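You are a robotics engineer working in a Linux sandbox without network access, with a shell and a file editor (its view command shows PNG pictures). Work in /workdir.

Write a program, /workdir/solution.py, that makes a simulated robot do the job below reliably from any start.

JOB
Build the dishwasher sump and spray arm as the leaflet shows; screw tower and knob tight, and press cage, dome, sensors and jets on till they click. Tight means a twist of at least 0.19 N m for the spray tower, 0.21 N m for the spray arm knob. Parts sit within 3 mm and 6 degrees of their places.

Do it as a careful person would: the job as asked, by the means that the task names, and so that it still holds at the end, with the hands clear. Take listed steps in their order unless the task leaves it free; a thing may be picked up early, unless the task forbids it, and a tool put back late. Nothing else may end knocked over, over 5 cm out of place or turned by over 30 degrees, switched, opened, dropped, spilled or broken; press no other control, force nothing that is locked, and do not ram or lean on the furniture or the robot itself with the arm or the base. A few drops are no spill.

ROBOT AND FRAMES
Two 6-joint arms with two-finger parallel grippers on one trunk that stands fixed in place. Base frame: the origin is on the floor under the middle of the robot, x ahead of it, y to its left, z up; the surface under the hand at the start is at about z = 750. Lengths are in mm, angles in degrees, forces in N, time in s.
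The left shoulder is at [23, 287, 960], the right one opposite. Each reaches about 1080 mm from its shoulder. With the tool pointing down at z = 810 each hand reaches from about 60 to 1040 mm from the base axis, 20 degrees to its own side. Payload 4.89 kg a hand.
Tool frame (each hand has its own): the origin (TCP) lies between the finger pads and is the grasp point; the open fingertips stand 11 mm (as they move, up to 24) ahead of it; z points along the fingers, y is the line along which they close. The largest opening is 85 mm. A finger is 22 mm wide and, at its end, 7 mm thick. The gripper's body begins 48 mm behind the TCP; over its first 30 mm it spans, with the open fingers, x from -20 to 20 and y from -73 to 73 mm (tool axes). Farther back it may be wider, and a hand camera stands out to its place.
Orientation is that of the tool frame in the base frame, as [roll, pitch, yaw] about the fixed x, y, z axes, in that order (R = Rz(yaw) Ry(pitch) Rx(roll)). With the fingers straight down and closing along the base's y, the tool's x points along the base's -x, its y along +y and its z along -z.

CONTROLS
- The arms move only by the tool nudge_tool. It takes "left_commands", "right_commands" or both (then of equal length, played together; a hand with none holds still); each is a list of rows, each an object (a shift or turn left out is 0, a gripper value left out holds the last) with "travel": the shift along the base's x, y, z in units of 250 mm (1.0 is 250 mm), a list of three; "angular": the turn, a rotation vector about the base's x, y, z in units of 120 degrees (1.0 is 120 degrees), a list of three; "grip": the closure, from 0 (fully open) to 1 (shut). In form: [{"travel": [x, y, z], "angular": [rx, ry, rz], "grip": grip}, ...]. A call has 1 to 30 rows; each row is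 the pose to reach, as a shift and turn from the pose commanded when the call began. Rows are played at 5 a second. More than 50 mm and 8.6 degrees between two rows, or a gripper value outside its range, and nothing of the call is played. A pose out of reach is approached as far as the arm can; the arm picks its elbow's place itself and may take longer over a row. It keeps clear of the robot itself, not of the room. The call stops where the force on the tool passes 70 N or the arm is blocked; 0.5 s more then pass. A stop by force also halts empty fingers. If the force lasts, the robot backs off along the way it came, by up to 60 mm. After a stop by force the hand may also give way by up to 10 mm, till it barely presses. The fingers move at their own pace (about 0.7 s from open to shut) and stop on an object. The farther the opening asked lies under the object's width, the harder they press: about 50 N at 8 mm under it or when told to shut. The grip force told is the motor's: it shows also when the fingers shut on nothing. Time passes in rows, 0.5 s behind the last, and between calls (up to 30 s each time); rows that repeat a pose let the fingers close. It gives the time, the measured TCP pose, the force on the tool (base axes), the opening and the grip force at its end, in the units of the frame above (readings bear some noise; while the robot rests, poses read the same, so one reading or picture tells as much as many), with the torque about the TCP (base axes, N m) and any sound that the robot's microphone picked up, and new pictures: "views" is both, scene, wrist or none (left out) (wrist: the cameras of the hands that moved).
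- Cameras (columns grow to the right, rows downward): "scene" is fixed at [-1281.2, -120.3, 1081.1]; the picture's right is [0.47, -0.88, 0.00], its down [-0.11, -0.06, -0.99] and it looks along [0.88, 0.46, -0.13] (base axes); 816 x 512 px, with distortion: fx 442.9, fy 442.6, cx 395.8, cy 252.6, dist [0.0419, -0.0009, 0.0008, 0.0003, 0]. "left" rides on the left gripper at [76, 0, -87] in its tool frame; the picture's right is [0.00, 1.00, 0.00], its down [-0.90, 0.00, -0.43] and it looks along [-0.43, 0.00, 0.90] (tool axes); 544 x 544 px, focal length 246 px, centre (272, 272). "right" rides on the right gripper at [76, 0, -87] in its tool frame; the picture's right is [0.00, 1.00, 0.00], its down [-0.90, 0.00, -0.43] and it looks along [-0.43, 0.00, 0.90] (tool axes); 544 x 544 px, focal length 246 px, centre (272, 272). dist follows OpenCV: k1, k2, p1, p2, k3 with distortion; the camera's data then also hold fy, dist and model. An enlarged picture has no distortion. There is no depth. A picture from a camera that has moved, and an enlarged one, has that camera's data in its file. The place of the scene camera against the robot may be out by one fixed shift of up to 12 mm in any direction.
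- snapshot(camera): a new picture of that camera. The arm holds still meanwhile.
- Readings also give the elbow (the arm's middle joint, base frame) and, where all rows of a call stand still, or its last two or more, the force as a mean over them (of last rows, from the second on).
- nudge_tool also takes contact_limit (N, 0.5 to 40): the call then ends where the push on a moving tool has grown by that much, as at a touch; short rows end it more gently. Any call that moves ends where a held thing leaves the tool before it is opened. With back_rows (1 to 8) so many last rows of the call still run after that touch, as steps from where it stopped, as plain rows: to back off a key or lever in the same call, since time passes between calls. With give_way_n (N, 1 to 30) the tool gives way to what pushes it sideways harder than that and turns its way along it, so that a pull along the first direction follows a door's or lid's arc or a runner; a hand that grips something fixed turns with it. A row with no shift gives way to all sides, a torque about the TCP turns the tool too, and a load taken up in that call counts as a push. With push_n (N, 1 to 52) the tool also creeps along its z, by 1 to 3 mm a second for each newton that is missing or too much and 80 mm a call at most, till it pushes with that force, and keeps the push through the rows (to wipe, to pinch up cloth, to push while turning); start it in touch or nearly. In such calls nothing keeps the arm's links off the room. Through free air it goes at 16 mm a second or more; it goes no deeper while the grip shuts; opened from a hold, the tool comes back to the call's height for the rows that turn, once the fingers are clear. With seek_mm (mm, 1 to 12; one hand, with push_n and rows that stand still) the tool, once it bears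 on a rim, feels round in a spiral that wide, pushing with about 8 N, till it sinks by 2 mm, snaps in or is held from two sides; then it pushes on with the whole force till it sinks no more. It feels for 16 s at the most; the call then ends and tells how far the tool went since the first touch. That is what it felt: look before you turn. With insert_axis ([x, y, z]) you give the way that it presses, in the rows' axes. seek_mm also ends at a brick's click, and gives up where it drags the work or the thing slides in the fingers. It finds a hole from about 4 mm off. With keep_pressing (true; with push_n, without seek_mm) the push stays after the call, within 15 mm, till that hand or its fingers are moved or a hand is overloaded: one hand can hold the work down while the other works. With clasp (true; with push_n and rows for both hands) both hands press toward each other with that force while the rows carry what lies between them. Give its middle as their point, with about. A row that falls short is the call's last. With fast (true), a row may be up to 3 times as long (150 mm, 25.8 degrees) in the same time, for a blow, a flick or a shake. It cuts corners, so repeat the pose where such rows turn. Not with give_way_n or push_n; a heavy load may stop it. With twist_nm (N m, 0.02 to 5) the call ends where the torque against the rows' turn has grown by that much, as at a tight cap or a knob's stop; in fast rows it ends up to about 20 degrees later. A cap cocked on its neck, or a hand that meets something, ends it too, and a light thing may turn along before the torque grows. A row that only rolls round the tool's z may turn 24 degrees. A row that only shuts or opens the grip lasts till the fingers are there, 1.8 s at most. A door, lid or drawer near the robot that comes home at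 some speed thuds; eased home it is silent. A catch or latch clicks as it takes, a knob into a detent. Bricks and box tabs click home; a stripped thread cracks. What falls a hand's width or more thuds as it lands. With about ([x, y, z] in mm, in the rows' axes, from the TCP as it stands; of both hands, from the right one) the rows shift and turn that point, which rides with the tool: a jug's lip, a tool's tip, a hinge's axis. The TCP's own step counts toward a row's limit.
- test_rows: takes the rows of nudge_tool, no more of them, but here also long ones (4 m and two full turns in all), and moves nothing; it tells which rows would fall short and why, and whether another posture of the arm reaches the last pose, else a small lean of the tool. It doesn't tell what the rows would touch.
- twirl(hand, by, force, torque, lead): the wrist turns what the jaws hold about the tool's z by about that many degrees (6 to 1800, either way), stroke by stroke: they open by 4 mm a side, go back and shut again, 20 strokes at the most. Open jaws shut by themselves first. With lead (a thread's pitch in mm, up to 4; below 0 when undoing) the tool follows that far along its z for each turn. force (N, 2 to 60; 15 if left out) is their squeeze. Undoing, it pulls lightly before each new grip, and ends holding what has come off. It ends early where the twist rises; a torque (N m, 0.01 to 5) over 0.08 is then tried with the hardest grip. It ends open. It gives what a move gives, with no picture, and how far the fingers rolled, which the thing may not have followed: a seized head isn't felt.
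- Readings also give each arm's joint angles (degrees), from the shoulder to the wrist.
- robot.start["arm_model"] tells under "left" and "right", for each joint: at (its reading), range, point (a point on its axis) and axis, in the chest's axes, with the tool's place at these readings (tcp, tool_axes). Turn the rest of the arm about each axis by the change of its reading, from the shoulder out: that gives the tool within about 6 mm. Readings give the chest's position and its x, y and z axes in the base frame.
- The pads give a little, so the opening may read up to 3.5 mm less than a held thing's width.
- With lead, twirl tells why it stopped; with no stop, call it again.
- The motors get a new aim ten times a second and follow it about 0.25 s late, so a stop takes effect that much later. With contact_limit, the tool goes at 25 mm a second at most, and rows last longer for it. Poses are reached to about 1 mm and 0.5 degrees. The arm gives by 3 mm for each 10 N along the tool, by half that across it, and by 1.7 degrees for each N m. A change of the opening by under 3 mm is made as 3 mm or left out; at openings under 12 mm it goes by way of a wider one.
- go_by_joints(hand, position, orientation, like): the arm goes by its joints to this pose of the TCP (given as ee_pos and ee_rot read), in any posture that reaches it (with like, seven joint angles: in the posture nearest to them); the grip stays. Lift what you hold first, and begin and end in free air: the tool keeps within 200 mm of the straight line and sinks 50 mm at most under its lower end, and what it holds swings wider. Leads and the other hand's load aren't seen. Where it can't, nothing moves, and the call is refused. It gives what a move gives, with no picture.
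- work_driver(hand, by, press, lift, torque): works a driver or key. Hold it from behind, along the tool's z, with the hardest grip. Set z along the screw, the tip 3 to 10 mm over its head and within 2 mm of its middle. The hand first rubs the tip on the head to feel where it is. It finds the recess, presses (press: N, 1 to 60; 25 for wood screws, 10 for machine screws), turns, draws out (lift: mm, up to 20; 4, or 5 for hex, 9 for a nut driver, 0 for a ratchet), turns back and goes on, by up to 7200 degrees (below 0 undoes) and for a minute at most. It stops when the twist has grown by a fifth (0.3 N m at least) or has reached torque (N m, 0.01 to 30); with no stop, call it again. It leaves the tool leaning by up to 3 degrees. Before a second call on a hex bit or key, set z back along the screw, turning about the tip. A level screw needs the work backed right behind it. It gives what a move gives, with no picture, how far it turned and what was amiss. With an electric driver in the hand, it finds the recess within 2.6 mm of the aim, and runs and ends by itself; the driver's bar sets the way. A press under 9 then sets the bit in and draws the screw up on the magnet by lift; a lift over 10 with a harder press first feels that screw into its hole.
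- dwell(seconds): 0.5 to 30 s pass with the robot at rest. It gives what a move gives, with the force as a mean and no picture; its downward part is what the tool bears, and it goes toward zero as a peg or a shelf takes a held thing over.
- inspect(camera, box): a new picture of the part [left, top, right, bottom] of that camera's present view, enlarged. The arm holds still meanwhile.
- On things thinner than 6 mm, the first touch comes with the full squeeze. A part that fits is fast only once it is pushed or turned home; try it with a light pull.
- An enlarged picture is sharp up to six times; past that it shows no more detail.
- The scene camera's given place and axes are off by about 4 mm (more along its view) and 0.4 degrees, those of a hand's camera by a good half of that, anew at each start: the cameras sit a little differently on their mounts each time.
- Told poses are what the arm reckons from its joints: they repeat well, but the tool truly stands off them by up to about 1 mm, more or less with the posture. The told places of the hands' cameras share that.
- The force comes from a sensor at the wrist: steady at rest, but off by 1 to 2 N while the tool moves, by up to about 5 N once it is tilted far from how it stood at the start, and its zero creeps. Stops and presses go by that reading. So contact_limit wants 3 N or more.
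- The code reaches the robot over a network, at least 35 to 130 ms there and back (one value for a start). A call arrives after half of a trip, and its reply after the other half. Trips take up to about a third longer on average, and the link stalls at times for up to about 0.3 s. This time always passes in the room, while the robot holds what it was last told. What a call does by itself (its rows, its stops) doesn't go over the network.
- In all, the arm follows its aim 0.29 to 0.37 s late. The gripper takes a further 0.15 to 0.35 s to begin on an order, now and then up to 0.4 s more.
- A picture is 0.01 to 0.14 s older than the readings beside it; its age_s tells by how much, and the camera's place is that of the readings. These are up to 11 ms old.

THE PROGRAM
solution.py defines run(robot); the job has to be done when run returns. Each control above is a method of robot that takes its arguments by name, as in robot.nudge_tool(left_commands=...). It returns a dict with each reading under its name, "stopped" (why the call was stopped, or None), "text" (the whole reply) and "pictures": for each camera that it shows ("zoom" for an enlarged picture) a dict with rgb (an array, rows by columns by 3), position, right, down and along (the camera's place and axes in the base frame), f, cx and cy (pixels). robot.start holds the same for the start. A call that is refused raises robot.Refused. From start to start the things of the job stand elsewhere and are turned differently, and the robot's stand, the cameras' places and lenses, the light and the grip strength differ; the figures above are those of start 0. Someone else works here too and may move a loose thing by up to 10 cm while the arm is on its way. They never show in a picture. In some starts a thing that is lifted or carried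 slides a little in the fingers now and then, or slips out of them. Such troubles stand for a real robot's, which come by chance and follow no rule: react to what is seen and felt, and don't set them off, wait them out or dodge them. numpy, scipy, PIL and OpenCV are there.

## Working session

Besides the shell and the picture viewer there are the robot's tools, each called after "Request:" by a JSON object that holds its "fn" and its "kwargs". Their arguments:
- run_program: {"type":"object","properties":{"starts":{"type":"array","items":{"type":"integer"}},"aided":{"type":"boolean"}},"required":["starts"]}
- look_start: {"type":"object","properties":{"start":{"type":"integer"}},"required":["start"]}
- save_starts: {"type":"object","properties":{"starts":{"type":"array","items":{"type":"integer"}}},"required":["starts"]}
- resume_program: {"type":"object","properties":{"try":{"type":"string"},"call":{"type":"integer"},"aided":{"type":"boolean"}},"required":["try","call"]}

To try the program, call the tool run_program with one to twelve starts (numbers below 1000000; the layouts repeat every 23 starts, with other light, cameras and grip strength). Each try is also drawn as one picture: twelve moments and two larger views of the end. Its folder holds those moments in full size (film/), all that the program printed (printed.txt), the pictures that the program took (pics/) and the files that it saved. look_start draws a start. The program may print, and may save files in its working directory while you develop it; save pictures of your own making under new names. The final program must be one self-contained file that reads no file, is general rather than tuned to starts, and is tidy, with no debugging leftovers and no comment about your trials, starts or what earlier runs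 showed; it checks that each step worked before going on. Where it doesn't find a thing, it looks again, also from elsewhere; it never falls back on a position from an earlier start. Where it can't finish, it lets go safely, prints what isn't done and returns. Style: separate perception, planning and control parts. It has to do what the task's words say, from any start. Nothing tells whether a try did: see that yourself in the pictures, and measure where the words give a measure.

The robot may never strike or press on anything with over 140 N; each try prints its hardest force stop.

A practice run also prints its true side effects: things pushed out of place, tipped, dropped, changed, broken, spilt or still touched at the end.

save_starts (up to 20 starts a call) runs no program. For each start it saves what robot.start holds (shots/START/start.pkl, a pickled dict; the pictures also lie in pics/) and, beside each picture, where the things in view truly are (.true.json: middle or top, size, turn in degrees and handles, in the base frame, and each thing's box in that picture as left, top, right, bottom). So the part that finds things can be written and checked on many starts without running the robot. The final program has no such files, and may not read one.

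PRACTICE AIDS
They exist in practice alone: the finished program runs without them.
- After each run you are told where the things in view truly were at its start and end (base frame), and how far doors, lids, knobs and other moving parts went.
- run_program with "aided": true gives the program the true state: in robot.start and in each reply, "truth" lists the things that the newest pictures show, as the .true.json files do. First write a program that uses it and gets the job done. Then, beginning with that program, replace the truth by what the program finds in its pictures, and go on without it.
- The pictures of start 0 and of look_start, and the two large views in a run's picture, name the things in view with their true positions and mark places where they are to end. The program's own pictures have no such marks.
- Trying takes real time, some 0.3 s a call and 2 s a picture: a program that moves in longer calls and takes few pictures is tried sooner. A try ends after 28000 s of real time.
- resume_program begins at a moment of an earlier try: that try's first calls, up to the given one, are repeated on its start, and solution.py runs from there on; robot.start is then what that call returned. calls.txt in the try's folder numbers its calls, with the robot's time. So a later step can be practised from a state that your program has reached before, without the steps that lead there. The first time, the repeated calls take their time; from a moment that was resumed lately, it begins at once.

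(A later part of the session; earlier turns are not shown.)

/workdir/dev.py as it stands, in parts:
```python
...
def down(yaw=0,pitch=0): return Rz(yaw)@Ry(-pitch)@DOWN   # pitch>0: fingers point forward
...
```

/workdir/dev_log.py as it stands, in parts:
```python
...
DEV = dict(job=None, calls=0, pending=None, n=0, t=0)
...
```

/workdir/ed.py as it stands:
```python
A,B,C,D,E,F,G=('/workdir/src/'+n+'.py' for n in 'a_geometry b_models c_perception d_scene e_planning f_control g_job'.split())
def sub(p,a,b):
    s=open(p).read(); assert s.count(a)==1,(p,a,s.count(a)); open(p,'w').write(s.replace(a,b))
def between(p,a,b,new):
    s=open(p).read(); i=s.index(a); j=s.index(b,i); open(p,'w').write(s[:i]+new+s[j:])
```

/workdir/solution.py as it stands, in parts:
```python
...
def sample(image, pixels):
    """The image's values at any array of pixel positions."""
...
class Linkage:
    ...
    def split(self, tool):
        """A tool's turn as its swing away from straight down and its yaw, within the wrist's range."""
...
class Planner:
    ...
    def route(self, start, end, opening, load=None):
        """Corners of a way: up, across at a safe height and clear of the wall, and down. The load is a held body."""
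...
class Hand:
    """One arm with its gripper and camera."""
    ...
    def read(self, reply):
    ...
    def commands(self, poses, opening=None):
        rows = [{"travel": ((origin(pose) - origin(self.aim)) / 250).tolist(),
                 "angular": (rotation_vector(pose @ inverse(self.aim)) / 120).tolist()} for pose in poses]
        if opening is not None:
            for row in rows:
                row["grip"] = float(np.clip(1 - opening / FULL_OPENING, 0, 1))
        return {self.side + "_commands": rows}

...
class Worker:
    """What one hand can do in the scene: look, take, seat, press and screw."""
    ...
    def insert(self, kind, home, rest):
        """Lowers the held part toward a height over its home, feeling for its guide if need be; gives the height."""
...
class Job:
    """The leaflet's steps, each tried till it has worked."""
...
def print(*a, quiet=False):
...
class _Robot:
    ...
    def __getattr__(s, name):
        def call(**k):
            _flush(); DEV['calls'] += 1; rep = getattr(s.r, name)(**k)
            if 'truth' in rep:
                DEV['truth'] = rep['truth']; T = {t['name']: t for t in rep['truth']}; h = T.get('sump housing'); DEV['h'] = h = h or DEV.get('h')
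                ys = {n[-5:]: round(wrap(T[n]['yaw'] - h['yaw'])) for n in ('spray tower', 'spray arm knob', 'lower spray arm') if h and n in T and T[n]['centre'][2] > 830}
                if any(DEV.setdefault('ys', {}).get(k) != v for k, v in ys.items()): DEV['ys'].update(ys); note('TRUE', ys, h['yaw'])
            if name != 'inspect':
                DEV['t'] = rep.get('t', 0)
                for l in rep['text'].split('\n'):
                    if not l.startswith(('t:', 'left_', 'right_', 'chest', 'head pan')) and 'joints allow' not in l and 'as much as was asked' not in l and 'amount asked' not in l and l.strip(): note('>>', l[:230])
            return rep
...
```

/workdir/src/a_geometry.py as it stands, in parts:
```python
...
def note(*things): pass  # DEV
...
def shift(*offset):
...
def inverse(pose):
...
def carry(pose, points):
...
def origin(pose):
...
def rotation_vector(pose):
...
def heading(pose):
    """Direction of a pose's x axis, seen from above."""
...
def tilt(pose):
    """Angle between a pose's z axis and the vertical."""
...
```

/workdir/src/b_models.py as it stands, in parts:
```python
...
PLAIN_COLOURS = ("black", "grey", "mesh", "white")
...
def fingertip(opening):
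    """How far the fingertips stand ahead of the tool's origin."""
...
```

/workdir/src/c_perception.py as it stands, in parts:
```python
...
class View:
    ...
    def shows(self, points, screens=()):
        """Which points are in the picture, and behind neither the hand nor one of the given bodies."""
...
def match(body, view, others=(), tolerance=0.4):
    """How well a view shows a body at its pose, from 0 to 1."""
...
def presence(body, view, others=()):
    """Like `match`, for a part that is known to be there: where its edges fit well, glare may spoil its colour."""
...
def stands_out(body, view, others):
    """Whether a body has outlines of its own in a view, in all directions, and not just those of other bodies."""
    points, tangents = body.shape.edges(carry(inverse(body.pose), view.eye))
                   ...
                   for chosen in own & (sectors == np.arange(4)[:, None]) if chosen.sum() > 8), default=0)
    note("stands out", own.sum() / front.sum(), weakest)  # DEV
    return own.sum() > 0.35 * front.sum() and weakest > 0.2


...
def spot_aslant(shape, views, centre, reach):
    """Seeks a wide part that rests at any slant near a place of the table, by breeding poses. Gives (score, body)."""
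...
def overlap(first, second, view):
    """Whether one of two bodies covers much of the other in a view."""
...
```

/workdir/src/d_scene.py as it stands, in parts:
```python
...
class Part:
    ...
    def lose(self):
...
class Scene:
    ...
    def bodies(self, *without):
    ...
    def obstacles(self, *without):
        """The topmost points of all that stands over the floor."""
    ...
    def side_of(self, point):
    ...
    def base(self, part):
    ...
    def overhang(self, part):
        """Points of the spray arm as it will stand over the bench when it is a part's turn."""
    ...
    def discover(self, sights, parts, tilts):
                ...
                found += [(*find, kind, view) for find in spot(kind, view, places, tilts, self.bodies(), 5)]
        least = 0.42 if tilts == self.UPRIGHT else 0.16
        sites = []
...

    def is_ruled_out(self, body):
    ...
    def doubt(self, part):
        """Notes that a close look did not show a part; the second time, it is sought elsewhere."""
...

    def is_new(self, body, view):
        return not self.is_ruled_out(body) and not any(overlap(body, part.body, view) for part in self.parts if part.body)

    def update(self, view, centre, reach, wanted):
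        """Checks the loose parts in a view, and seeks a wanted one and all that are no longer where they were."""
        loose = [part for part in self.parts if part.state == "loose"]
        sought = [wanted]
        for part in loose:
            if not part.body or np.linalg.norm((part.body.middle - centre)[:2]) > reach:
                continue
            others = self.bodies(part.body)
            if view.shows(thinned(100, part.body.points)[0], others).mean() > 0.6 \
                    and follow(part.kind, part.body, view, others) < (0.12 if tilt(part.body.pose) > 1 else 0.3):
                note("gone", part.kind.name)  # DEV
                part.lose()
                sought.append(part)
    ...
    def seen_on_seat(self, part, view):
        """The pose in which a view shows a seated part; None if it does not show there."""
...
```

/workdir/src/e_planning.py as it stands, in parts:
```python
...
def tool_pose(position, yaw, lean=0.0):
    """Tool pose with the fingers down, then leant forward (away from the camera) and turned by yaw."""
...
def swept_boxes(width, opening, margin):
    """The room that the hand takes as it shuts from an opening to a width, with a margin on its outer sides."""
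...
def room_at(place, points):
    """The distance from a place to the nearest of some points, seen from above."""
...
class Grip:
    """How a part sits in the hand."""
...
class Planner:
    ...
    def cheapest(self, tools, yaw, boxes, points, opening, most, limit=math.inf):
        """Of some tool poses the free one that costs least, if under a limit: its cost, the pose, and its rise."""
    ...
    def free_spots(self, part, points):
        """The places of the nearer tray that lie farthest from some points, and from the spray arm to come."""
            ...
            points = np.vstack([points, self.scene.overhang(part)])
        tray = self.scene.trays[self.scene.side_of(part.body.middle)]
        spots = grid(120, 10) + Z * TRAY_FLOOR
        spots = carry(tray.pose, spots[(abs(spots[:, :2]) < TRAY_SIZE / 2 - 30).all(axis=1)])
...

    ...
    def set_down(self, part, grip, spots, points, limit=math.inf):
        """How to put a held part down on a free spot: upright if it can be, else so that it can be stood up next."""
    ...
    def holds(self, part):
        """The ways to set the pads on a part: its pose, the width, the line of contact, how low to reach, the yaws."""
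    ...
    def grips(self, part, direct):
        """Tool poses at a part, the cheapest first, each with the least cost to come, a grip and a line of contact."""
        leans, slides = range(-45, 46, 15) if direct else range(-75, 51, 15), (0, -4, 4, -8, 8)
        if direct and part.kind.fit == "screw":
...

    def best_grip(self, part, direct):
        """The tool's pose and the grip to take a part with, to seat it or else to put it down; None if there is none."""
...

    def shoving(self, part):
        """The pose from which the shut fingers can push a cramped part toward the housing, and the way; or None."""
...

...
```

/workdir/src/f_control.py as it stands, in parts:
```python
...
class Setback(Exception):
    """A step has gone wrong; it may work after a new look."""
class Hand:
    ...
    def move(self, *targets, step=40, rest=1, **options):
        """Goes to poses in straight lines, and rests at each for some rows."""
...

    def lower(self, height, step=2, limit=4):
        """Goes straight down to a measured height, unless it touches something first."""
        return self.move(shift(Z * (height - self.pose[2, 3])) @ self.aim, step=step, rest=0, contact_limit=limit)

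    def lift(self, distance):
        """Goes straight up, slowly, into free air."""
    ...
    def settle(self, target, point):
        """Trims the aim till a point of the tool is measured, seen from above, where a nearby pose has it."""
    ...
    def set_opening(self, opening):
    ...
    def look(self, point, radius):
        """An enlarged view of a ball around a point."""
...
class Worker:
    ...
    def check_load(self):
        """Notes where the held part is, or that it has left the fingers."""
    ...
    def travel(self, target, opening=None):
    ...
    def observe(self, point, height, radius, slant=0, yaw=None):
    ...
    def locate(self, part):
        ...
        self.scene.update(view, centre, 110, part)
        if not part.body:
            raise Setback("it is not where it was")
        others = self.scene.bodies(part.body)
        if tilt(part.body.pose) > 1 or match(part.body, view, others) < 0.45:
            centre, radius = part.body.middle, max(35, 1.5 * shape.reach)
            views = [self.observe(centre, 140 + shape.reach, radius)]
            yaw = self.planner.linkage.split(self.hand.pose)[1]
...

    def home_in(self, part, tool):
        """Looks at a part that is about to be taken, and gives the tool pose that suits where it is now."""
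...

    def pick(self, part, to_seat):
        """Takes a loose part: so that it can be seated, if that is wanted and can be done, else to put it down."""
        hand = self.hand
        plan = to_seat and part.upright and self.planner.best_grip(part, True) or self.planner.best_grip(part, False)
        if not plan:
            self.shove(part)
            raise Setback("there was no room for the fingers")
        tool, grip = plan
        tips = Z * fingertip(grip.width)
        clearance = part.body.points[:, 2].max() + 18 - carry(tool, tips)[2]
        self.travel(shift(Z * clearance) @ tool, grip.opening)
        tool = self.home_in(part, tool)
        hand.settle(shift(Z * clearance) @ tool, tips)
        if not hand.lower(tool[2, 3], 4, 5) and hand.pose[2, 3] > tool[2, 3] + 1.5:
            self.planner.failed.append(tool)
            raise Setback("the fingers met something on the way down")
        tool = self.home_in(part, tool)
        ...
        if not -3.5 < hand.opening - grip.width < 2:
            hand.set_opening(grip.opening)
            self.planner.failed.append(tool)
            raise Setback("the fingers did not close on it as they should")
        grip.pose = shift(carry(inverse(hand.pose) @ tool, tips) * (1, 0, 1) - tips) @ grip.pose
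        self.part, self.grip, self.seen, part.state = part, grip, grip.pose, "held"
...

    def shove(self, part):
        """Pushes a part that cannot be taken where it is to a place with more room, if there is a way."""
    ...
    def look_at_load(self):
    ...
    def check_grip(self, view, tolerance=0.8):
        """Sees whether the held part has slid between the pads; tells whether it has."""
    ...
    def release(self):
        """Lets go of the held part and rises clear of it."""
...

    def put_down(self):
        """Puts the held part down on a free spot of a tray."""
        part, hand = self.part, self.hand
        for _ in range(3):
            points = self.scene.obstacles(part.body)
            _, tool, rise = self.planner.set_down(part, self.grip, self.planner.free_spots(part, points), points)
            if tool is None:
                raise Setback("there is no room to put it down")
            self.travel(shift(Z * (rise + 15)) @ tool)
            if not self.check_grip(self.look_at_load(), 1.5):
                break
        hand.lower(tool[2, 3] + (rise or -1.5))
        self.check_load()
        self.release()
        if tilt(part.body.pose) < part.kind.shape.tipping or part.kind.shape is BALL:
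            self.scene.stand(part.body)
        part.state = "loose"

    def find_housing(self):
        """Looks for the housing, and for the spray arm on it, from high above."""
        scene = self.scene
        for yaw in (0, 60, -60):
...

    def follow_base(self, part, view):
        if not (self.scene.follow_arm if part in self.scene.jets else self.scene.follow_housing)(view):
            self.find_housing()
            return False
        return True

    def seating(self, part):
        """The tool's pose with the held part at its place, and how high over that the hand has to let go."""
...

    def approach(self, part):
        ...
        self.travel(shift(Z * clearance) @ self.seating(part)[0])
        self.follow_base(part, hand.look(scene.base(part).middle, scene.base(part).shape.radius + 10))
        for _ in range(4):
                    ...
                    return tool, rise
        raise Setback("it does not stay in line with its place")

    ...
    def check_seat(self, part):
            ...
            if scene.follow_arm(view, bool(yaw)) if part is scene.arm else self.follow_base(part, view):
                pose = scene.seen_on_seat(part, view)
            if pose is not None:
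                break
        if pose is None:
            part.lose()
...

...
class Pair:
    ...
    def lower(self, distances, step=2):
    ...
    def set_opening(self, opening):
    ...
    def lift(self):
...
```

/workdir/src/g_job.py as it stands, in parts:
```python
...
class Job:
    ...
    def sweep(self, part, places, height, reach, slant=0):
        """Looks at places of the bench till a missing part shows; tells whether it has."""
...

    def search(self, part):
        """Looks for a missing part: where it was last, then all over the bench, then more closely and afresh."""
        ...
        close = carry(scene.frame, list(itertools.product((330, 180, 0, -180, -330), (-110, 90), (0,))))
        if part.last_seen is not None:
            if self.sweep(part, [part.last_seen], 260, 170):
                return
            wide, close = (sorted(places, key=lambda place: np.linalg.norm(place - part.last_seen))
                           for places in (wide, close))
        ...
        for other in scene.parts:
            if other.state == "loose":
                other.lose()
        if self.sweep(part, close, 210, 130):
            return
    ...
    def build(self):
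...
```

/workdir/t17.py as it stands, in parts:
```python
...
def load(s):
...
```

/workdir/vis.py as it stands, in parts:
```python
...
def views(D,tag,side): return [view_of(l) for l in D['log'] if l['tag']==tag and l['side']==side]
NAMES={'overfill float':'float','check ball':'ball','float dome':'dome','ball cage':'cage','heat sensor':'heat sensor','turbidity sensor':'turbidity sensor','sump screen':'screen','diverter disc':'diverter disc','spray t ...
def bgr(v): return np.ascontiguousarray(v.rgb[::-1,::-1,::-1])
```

```bash
cd /workdir; export OMP_NUM_THREADS=1 OPENBLAS_NUM_THREADS=1; python3 - <<'E'
from ed import *
sub(C,"weakest > 0.2","weakest > 0.08")
sub(C,'''    note("stands out", own.sum() / front.sum(), weakest)  # DEV
''','')
sub(D,"least = 0.42 if tilts == self.UPRIGHT else 0.16","least = 0.39 if tilts == self.UPRIGHT else 0.16")
sub(D,'''    def is_new(self, body, view):
        return not self.is_ruled_out(body) and not any(overlap(body, part.body, view) for part in self.parts if part.body)
''','''    def is_new(self, body, view):
        """Whether a find is not ruled out, and not explained by what is known already."""
        if self.is_ruled_out(body) or any(overlap(body, part.body, view) for part in self.parts if part.body):
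            return False
        return body.shape.colour not in PLAIN_COLOURS or stands_out(body, view, self.bodies())

    def discover_aslant(self, part, views):
        """Seeks a wide part that has fallen on top of other things; tells whether the views show it."""
        centre = np.array([*part.last_seen[:2], self.table])
        score, body = spot_aslant(part.kind.shape, views, centre, 110)[0]
        note("aslant", score, body.middle, tilt(body.pose), heading(body.pose), [match(body, view) for view in views])  # DEV
        if score > 0.2 and not self.is_ruled_out(body) and min(presence(body, view) for view in views) > 0.3:
            part.body = body
        return bool(part.body)
''')
# planning
sub(E,"leans, slides = range(-45, 46, 15) if direct else range(-75, 51, 15), (0, -4, 4, -8, 8)","leans, slides = (-7, 7, *range(-45 if direct else -75, 46, 15)), (0, -4, 4, -8, 8)")
sub(E,'''        tray = self.scene.trays[self.scene.side_of(part.body.middle)]
''','''        points = np.vstack([points, *map(origin, self.failed)])
        tray = self.scene.trays[self.scene.side_of(part.body.middle)]
''')
sub(E,'''    def shoving(self, part):''','''    def square_grip(self, part):
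        """Like `best_grip`, for a wide part that rests at a slant: the hand comes square to its face."""
        hold, pose = part.kind.holds[0], part.body.pose
        points, opening = self.scene.obstacles(part.body), hold.width + 12
        for height in hold.low + fingertip(hold.width) + np.array([1.5, 4, 7]):
            tools = [pose @ tool_pose((*hold.at, height), hold.closing + side) for side in (-90, 90)]
            _, tool, _ = self.cheapest(tools, self.scene.forward, swept_boxes(hold.width, opening, 1.5), points, opening, 1)
            if tool is not None:
                return tool, Grip(inverse(tool) @ pose, hold.width, opening, True)
        return None

    def taking(self, part, to_seat):
        """How to take a loose part: so that it can be seated, if that is wanted and can be done, else to put it down."""
        if part.kind.shape.wide and tilt(part.body.pose) > 3:
            return self.square_grip(part)
        return to_seat and part.upright and self.best_grip(part, True) or self.best_grip(part, False)

    def shoving(self, part):''')
# control
sub(F,'''    def lower(self, height, step=2, limit=4):
        """Goes straight down to a measured height, unless it touches something first."""
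        return self.move(shift(Z * (height - self.pose[2, 3])) @ self.aim, step=step, rest=0, contact_limit=limit)
''','''    def lower(self, height, step=2, limit=4, up=Z):
        """Goes down in a straight line to a measured height, unless it touches something first."""
        goal = shift(up / up[2] * (height - self.pose[2, 3])) @ self.aim
        return self.move(goal, step=step, rest=0, contact_limit=limit)
''')
between(F,'    def pick(self, part, to_seat):','        tool = self.home_in(part, tool)\n        if np.linalg.norm((carry','''    def pick(self, part, to_seat):
        """Takes a loose part and lifts it."""
        hand, plan = self.hand, self.planner.taking(part, to_seat)
        if not plan:
            self.shove(part)
            raise Setback("there was no room for the fingers")
        tool, grip = plan
        tips, up = Z * fingertip(grip.width), part.body.pose[:3, 2] if part.kind.shape.wide else Z
        clearance = ((part.body.points - carry(tool, tips)) @ up).max() + 18
        self.travel(shift(up * clearance) @ tool, grip.opening)
        tool = self.home_in(part, tool)
        hand.settle(shift(up * clearance) @ tool, tips)
        if not hand.lower(tool[2, 3], 4, 5, up) and hand.pose[2, 3] > tool[2, 3] + 1.5:
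            self.planner.failed.append(tool)
            raise Setback("the fingers met something on the way down")
''')
sub(F,'''            hand.set_opening(grip.opening)
            self.planner.failed.append(tool)
            raise Setback("the fingers did not close on it as they should")''','''            hand.set_opening(grip.opening)
            self.planner.failed.append(tool)
            self.scene.doubt(part)
            raise Setback("the fingers did not close on it as they should")''')
between(F,'    def put_down(self):','        self.release()\n        if tilt(part.body.pose) <','''    def put_down(self):
        """Puts the held part down on a free spot of a tray."""
        part, hand = self.part, self.hand
        for _ in range(5):
            points = self.scene.obstacles(part.body)
            _, tool, rise = self.planner.set_down(part, self.grip, self.planner.free_spots(part, points), points)
            if tool is None:
                raise Setback("there is no room to put it down")
            self.travel(shift(Z * 65) @ tool)
            if self.check_grip(self.look_at_load(), 1.5):
                continue
            hand.lower(tool[2, 3] + rise + 6, 5, 5)
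            hand.lower(min(hand.pose[2, 3] - 1, tool[2, 3] + (rise or -1.5)))
            self.check_load()
            if hand.pose[2, 3] < tool[2, 3] + rise + 5:
                break
            self.planner.failed.append(tool)
            hand.lift(40)
        else:
            raise Setback("it meets something wherever it is put down")
''')
between(F,'    def follow_base(self, part, view):','    def seating(','''    def follow_base(self, part, view):
        """Fits what a part goes on to a view; tells whether it shows there."""
        return (self.scene.follow_arm if part in self.scene.jets else self.scene.follow_housing)(view)

''')
between(F,'        self.follow_base(part, hand.look(scene.base','        raise Setback("it does not stay in line','''        sure = not self.follow_base(part, hand.look(scene.base(part).middle, scene.base(part).shape.radius + 10))
        if sure:
            self.find_housing()
        for _ in range(4):
            hover = shift(Z * (part.kind.entry + 4)) @ self.seating(part)[0]
            self.travel(hover)
            view = self.look_at_load()
            self.check_grip(view)
            if not self.follow_base(part, view) and not sure:
                self.find_housing()
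                sure = True
                continue
            tool, rise = self.seating(part)
            goal, foot = shift(Z * (part.kind.entry + 4)) @ tool, origin(self.grip.pose)
            if np.linalg.norm(carry(goal, foot) - carry(hover, foot)) < 3 \\
                    and np.linalg.norm(rotation_vector(goal @ inverse(hover))) < 3:
                hand.settle(goal, foot)
                self.check_load()
                return tool, rise
''')
sub(F,'''                pose = scene.seen_on_seat(part, view)
''','''                pose = scene.seen_on_seat(part, view)
            elif part is not scene.arm:
                self.find_housing()
''')
# job
between(G,'        if part.last_seen is not None:\n            if self.sweep','            wide, close = (sorted','''        if part.last_seen is not None:
            if self.sweep(part, [part.last_seen], max(260, 1.6 * part.kind.shape.reach), 170) or self.look_aslant(part):
                return
''')
sub(G,'''            if other.state == "loose":
                other.lose()
''','''            if other.state == "loose" and other.kind.shape.colour == part.kind.shape.colour:
                other.lose()
''')
sub(G,'''    def search(self, part):''','''    def look_aslant(self, part):
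        """Looks from two sides whether a wide part has fallen on top of other things; tells whether it shows."""
        scene, shape = self.scene, part.kind.shape
        if not shape.wide:
            return False
        centre = np.array([*part.last_seen[:2], scene.table + 50])
        worker = self.worker(scene.side_of(centre))
        views = [worker.observe(centre, 220 + shape.reach / 2, 90 + shape.reach, slant, scene.forward + yaw)
                 for slant, yaw in ((-10, -30), (20, 30))]
        return scene.discover_aslant(part, views)

    def search(self, part):''')
sub(G,'''        if not part.body:
            self.search(part)
        if room_at(part.body.middle, self.scene.overhang(part)) < 32:
''','''        if not part.body:
            self.search(part)
        if part.state == "held":
            self.worker(min(self.busy)).put_down()
        elif room_at(part.body.middle, self.scene.overhang(part)) < 32:
''')
E
grep -n "follow_base" src/*.py; sed -n '/def check_seat/,/def press/p' src/f_control.py; timeout 100 python3 t38.py 036_start132 20 1 | grep " -*7)"; cat t16.py | head -30; cat t17.py
```

```text
src/f_control.py:282:    def follow_base(self, part, view):
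src/f_control.py:300:        sure = not self.follow_base(part, hand.look(scene.base(part).middle, scene.base(part).shape.radius + 10))
src/f_control.py:308:            if not self.follow_base(part, view) and not sure:
src/f_control.py:368:            if scene.follow_arm(view, bool(yaw)) if part is scene.arm else self.follow_base(part, view):
    def check_seat(self, part):
        """Looks whether a part sits in its place; if not, it counts as loose again."""
        scene, pose = self.scene, None
        radius = np.clip(part.kind.shape.reach + 25, 60, 230)
        for slant, yaw in ((0, 0), (10, -40), (30, 50)):
            if yaw or part.kind.period or np.linalg.norm(origin(self.hand.pose) - part.body.middle) > 150:
                view = self.observe(part.body.middle, 150 + radius / 2, radius, slant, scene.forward + yaw)
            else:
                view = self.hand.look(part.body.middle, radius)
            if scene.follow_arm(view, bool(yaw)) if part is scene.arm else self.follow_base(part, view):
                pose = scene.seen_on_seat(part, view)
            elif part is not scene.arm:
                self.find_housing()
            if pose is not None:
                break
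        if pose is None:
            part.lose()
            raise Setback("it does not show in its place")
        offset = inverse(scene.home(part)) @ pose
        askew = abs(wrap(heading(offset), part.kind.period)) if part.kind.period and part is not scene.arm else 0
        if np.linalg.norm(offset[:2, 3]) > 2.5 or askew > 4.5:
            part.state, part.mount, part.body.pose = "loose", None, pose
            raise Setback("it sits askew")

    def press(self, part):
(-73, -7) cost 2.4 rise 1.1 0.0 weak 8.6 gap 2 -2
(-88, -7) cost 2.5 rise 1.0 0.0 weak 7.7 gap 5 4
(17, 7) cost 2.6 rise 1.2 0.0 weak 9.1 gap 28 14
(-103, -7) cost 2.6 rise 0.9 0.0 weak 7.2 gap -6 -6
(47, 7) cost 2.8 rise 1.2 0.0 weak 8.7 gap 30 16
(62, 7) cost 2.9 rise 1.0 0.0 weak 7.9 gap 28 13
(77, 7) cost 3.0 rise 0.9 0.0 weak 7.2 gap 23 9
(-163, -7) cost 3.0 rise 1.2 0.0 weak 9.1 gap -9 -9
(92, 7) cost 3.1 rise 1.0 0.0 weak 7.7 gap 10 4
(107, 7) cost 3.2 rise 1.1 0.0 weak 8.6 gap 2 -2
from vis import *
from d_scene import *
import d_scene,time,sys
def build(s,verbose=False):
    D=survey(s); H=Body(HOUSING,D['H']['right']); sc=Scene(H); out=[]
    d_scene.note=lambda *a: out.append(a)
    sights=[]
    for side,sg in(('right',1),('left',-1)):
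        v=views(D,'tray',side)[0]; ok=sc.add_tray(side,v); assert ok
        sights.append((v,carry(sc.frame,(sg*260,0,0)),290))
    t0=time.time()
    sc.discover([(views(D,'wide','right')[0],carry(sc.frame,(0,165,0)),120)],[sc.arm],sc.UPRIGHT); t1=time.time()
    rest=[p for p in sc.parts if p is not sc.arm]
    sc.discover(sights,rest,sc.UPRIGHT); t2=time.time(); sc.discover(sights,rest,sc.FALLEN); t3=time.time()
    bad=[]
    for p in sc.parts:
        tr=[np.array(t['centre']) for t in D['truth'] if NAMES.get(t['name'])==p.kind.name]
        if not p.body: bad.append((p.kind.name,'missing')); continue
        if tr:
            e=min(np.linalg.norm((p.body.middle-q)[:2]) for q in tr)
            if e>3 and not('jet' in p.kind.name and len(tr)<2): bad.append((p.kind.name,round(float(e),1),round(tilt(p.body.pose))))
    low=[(a[1],round(a[2],2),round(a[4])) for a in out if a[0]=='found' and (a[2]<.55 or a[1]=='spray arm')]
    pickle.dump(dict(H=H.pose,wall=sc.wall,trays={k:b.pose for k,b in sc.trays.items()},holders=[b.pose for b in sc.holders],parts=[p.body and p.body.pose for p in sc.parts]),open(f'tmp/scene{s}.pkl','wb'))
    return f'{s} t{t1-t0:.0f} {t2-t1:.0f} {t3-t2:.0f} bad {bad} low {low}'
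if __name__=='__main__':
    from multiprocessing import Pool
    cv2.setNumThreads(0); print('\n'.join(Pool(2).map(build,list(map(int,sys.argv[1:])) or range(92,115))))
from vis import *
from e_planning import *
import e_planning,time,sys
def load(s):
    D=pickle.load(open(f'tmp/scene{s}.pkl','rb')); sc=Scene(Body(HOUSING,D['H'])); sc.wall=D['wall']
    sc.trays={k:Body(TRAY,p) for k,p in D['trays'].items()}
    sc.holders=[Body(HOLDERS[k][0],p) for k,p in zip(('right','left'),D['holders'])]
    for p,q in zip(sc.parts,D['parts']): p.body=None if q is None else Body(p.kind.shape,q)
    if sc.arm.body: sc.back=max(sc.back,carry(inverse(sc.frame),sc.arm.body.middle)[1]+LEAFLET_GAP)
    S=pickle.load(open(f'shots/{s%23}/start.pkl','rb')); chest=shift(S['chest position']); chest[:3,:3]=np.array(S['chest axes']).T
    return sc,{k:Planner(sc,Linkage(S['arm_model'][k],chest),nominal()) for k in SIDES}
def desc(pl,T):
    lean,yaw=pl.linkage.split(T); return f'y{wrap(yaw-pl.scene.forward):.0f} l{lean@-ring(1,yaw+90)[0]:.0f}'
def job(s,verbose=False):
    sc,P=load(s); out=[]; log=[]
    e_planning.note=lambda *a: (log.append(a),)
    def take(p,seat):
        pl=P[sc.side_of(p.body.middle)]; t0=time.time()
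        v=pl.viewpoint(p.body.middle,200,50); r=seat and p.upright and pl.best_grip(p,True) or pl.best_grip(p,False); t=time.time()-t0
        if not r:
            q=pl.shoving(p); out.append(f'{s} {p.kind.name} SHOVE '+(f'{desc(pl,q[0])} tip {(carry(q[0],Z*fingertip(0))-p.body.middle).round(1)} way {(q[1]@sc.frame[:3,:3]).round()}' if q else 'none'))
            if q: p.body.pose=shift(.9*q[1])@p.body.pose; return
        if not r or v is None: out.append(f'{s} {p.kind.name} NO PLAN view {v is not None} t{t:.0f} tilt {tilt(p.body.pose):.0f} at {carry(inverse(sc.frame),p.body.middle).round()}'); return True
        T,g=r; c=log[-1][2]; pts=sc.obstacles(p.body)
        _,U,rise=pl.seat(p,g,pts,5) if g.direct else pl.set_down(p,g,pl.free_spots(p,pts),pts)
        if verbose or c>8 or t>10 or not g.direct: out.append(f'{s} {p.kind.name[:6]} t{t:.0f} c{c:.0f} tilt{tilt(p.body.pose):.0f} {desc(pl,T)} p{(g.opening-g.width)/2:.0f} w{g.width:.0f} > {desc(pl,U)} r{rise:.1f} tilt{tilt(U@g.pose):.0f}')
        if g.direct: return True
        p.body.pose=U@g.pose
        if tilt(p.body.pose)<20: p.body.pose=level(p.body.pose)
    for p in sc.parts:
        if p is sc.arm:
            for o in (sc.knob,*sc.jets):
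                if o.body and np.hypot(*(sc.overhang(o)-o.body.middle)[:,:2].T).min()<32: take(o,False)
        for k in range(4):
            if not p.body: out.append(f'{s} {p.kind.name} missing'); break
            if take(p,True): break
        p.mount=shift(p.place)@turn(Z*p.kind.lead); p.state='done'; p.body=Body(p.kind.shape,sc.home(p))
        if p is sc.knob: sc.arm.mount=shift(sc.arm.place); sc.restack()
    return '\n'.join(out)
if __name__=='__main__':
    from multiprocessing import Pool
    cv2.setNumThreads(0)
    if len(sys.argv)==2: print(job(int(sys.argv[1]),True))
    else: print('\n'.join(x for x in Pool(2).map(job,list(map(int,sys.argv[1:])) or range(92,115),1) if x))
```

```bash
cd /workdir; export OMP_NUM_THREADS=1 OPENBLAS_NUM_THREADS=1; cat > exp_drop.py <<'E'
import random as _random
_travel = Worker.travel
_DROP = {}
def travel(self, target, opening=None):
    part, hand, sc = self.part, self.hand, self.scene
    if 'rng' not in _DROP:
        rng = _DROP['rng'] = _random.Random(round(float(origin(sc.frame).sum()) * 100))
        small = [i for i, p in enumerate(sc.parts) if not p.kind.shape.wide]
        _DROP['which'] = set(rng.sample(small, DROPS)) | {i for i, p in enumerate(sc.parts) if p.kind.shape.wide and rng.random() < WIDE}
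        note('will drop', [sc.parts[i].kind.name for i in sorted(_DROP['which'])])
    if part and sc.parts.index(part) in _DROP['which'] and np.linalg.norm((origin(target) - origin(hand.aim))[:2]) > 80:
        _DROP['which'].remove(sc.parts.index(part))
        way = self.planner.route(hand.aim, target, hand.opening, part.body)
        poses = [q for a, b in zip([hand.aim, *way], way) for q in hand.linkage.between(a, b, 30, 8) + [b]]
        k = _DROP['rng'].randint(4, min(len(poses) - 1, 18))
        poses = (poses + [poses[-1]] * 3)[:k + 3]
        rows = hand.commands(poses)
        for row in rows[hand.side + '_commands'][k - 1:]: row['grip'] = float(np.clip(1 - (self.grip.width + 10) / 85, 0, 1))
        reply = hand.robot.nudge_tool(**rows); hand.read(reply); hand.aim = hand.pose
        hand.set_opening(0)
        note('DROPPED', part.kind.name, k, carry(inverse(sc.frame), origin(hand.pose)))
        _DROP['watch'] = [part.kind.name, 2]
        self.check_load()
    return _travel(self, target, opening)
Worker.travel = travel
_look2 = Hand.look
def look(self, *a):
    v = _look2(self, *a); w = _DROP.get('watch')
    if w and w[1]:
        key = {'ball': 'check ball', 'float': 'float', 'spray arm': 'lower spray arm'}.get(w[0], w[0].split()[0])
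        T = [(t['name'], carry(inverse(DEV['job'].scene.frame), np.array(t['centre'])), t.get('tilt')) for t in DEV.get('truth') or [] if key in t['name']]
        note('LANDED', T); w[1] -= 1
    return v
Hand.look = look
_persist2 = Job.persist
def persist(self, what, step, *a):
    try: return _persist2(self, what, step, *a)
    except Failure as f:
        if not (a and isinstance(a[0], Part)) or a[0] in (self.scene.arm, *self.scene.jets) or a[0].kind.name in ('tower', 'knob') or a[0].state == 'held': raise
        print('SKIPPED', what, f); a[0].state = 'skipped'; a[0].mount = None
Job.persist = persist
Job.TRIES = 6
DROPS, WIDE = 4, 0.6
E
python3 - <<'E'
import pickle,sys
sys.path.insert(0,'src')
f=open('runs/036_start128/views.pkl','rb'); names={}
for _ in range(40):
    l=pickle.load(f)
    for t in l['truth'] or []: names[t['name']]=1
print(list(names))
E
python3 build.py dev exp_drop.py; python3 -m pyflakes solution.py 2>&1 | head; timeout 560 python3 t17.py 92 95 96 100 109 112 113 | cut -c1-150
```

```text
['sump housing', 'check ball', 'overfill float', 'sump screen', 'diverter disc', 'fine filter', 'coarse filter', 'arm bearing ring', 'lower spray arm', 'ball cage', 'float dome', 'turbidity sensor', 'heat sensor', 'spray tower', 'spray arm knob', 'blue spray jet']
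python3.13: No module named pyflakes
92 ball t2 c10 tilt0 y75 l15 p6 w19 > y0 l15 r3.5 tilt0
92 heat sensor missing
92 orange t0 c0 tilt0 y0 l0 p6 w17 > y0 l0 r0.0 tilt0
92 orange t2 c10 tilt0 y75 l30 p6 w17 > y90 l30 r0.0 tilt0
95 ball t1 c10 tilt0 y90 l15 p6 w19 > y0 l15 r3.5 tilt0
95 heat s t1 c27 tilt105 y-0 l0 p6 w27 > y90 l0 r0.0 tilt105
95 heat s t1 c9 tilt105 y150 l-60 p6 w18 > y0 l45 r0.0 tilt0
95 orange t0 c0 tilt0 y0 l0 p6 w17 > y0 l0 r0.0 tilt0
95 blue j t0 c0 tilt0 y0 l0 p6 w17 > y0 l0 r0.0 tilt0
96 heat sensor missing
96 orange jet SHOVE y89 l15 tip [13.8 25.1 -2.9] way [60. -1.  0.]
100 ball t2 c13 tilt0 y-30 l-15 p2 w19 > y-30 l-15 r2.9 tilt0
100 heat s t1 c26 tilt92 y-5 l0 p6 w27 > y-60 l-0 r0.0 tilt92
100 heat s t0 c8 tilt92 y-0 l30 p6 w18 > y120 l-62 r0.0 tilt0
100 orange t0 c0 tilt0 y0 l0 p6 w17 > y0 l0 r0.0 tilt0
109 ball t2 c11 tilt0 y90 l7 p6 w19 > y0 l7 r2.1 tilt0
109 heat s t0 c27 tilt115 y3 l0 p6 w27 > y-30 l0 r0.0 tilt115
109 heat s t3 c19 tilt115 y30 l45 p2 w18 > y120 l-62 r1.9 tilt8
112 ball t2 c10 tilt0 y75 l7 p6 w19 > y-15 l7 r2.5 tilt0
112 heat s t2 c28 tilt114 y-78 l0 p6 w18 > y0 l24 r1.9 tilt90
112 heat s t2 c10 tilt90 y-180 l30 p6 w18 > y150 l-60 r0.0 tilt0
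112 orange t0 c0 tilt0 y0 l0 p6 w17 > y0 l0 r0.0 tilt0
113 ball t2 c10 tilt0 y75 l15 p6 w19 > y-0 l15 r3.5 tilt0
113 heat s t6 c23 tilt87 y46 l0 p6 w18 > y30 l3 r0.0 tilt90
113 heat s t0 c9 tilt90 y30 l30 p6 w18 > y-60 l-60 r0.0 tilt0
113 blue j t0 c0 tilt0 y0 l0 p6 w17 > y0 l0 r0.0 tilt0
113 blue j t0 c10 tilt0 y90 l30 p6 w17 > y90 l30 r0.0 tilt0
```

```bash
cd /workdir; sed -i "s/key = {'ball': 'check ball', 'float': 'float', 'spray arm': 'lower spray arm'}.get(w\[0\], w\[0\].split()\[0\])/key = {'ball': 'check ball', 'float': 'overfill', 'spray arm': 'lower spray arm', 'bearing ring': 'bearing'}.get(w[0], w[0].split()[0])/" exp_drop.py; python3 build.py dev exp_drop.py; python3 -c "import solution"
```

```text
(no output)
```

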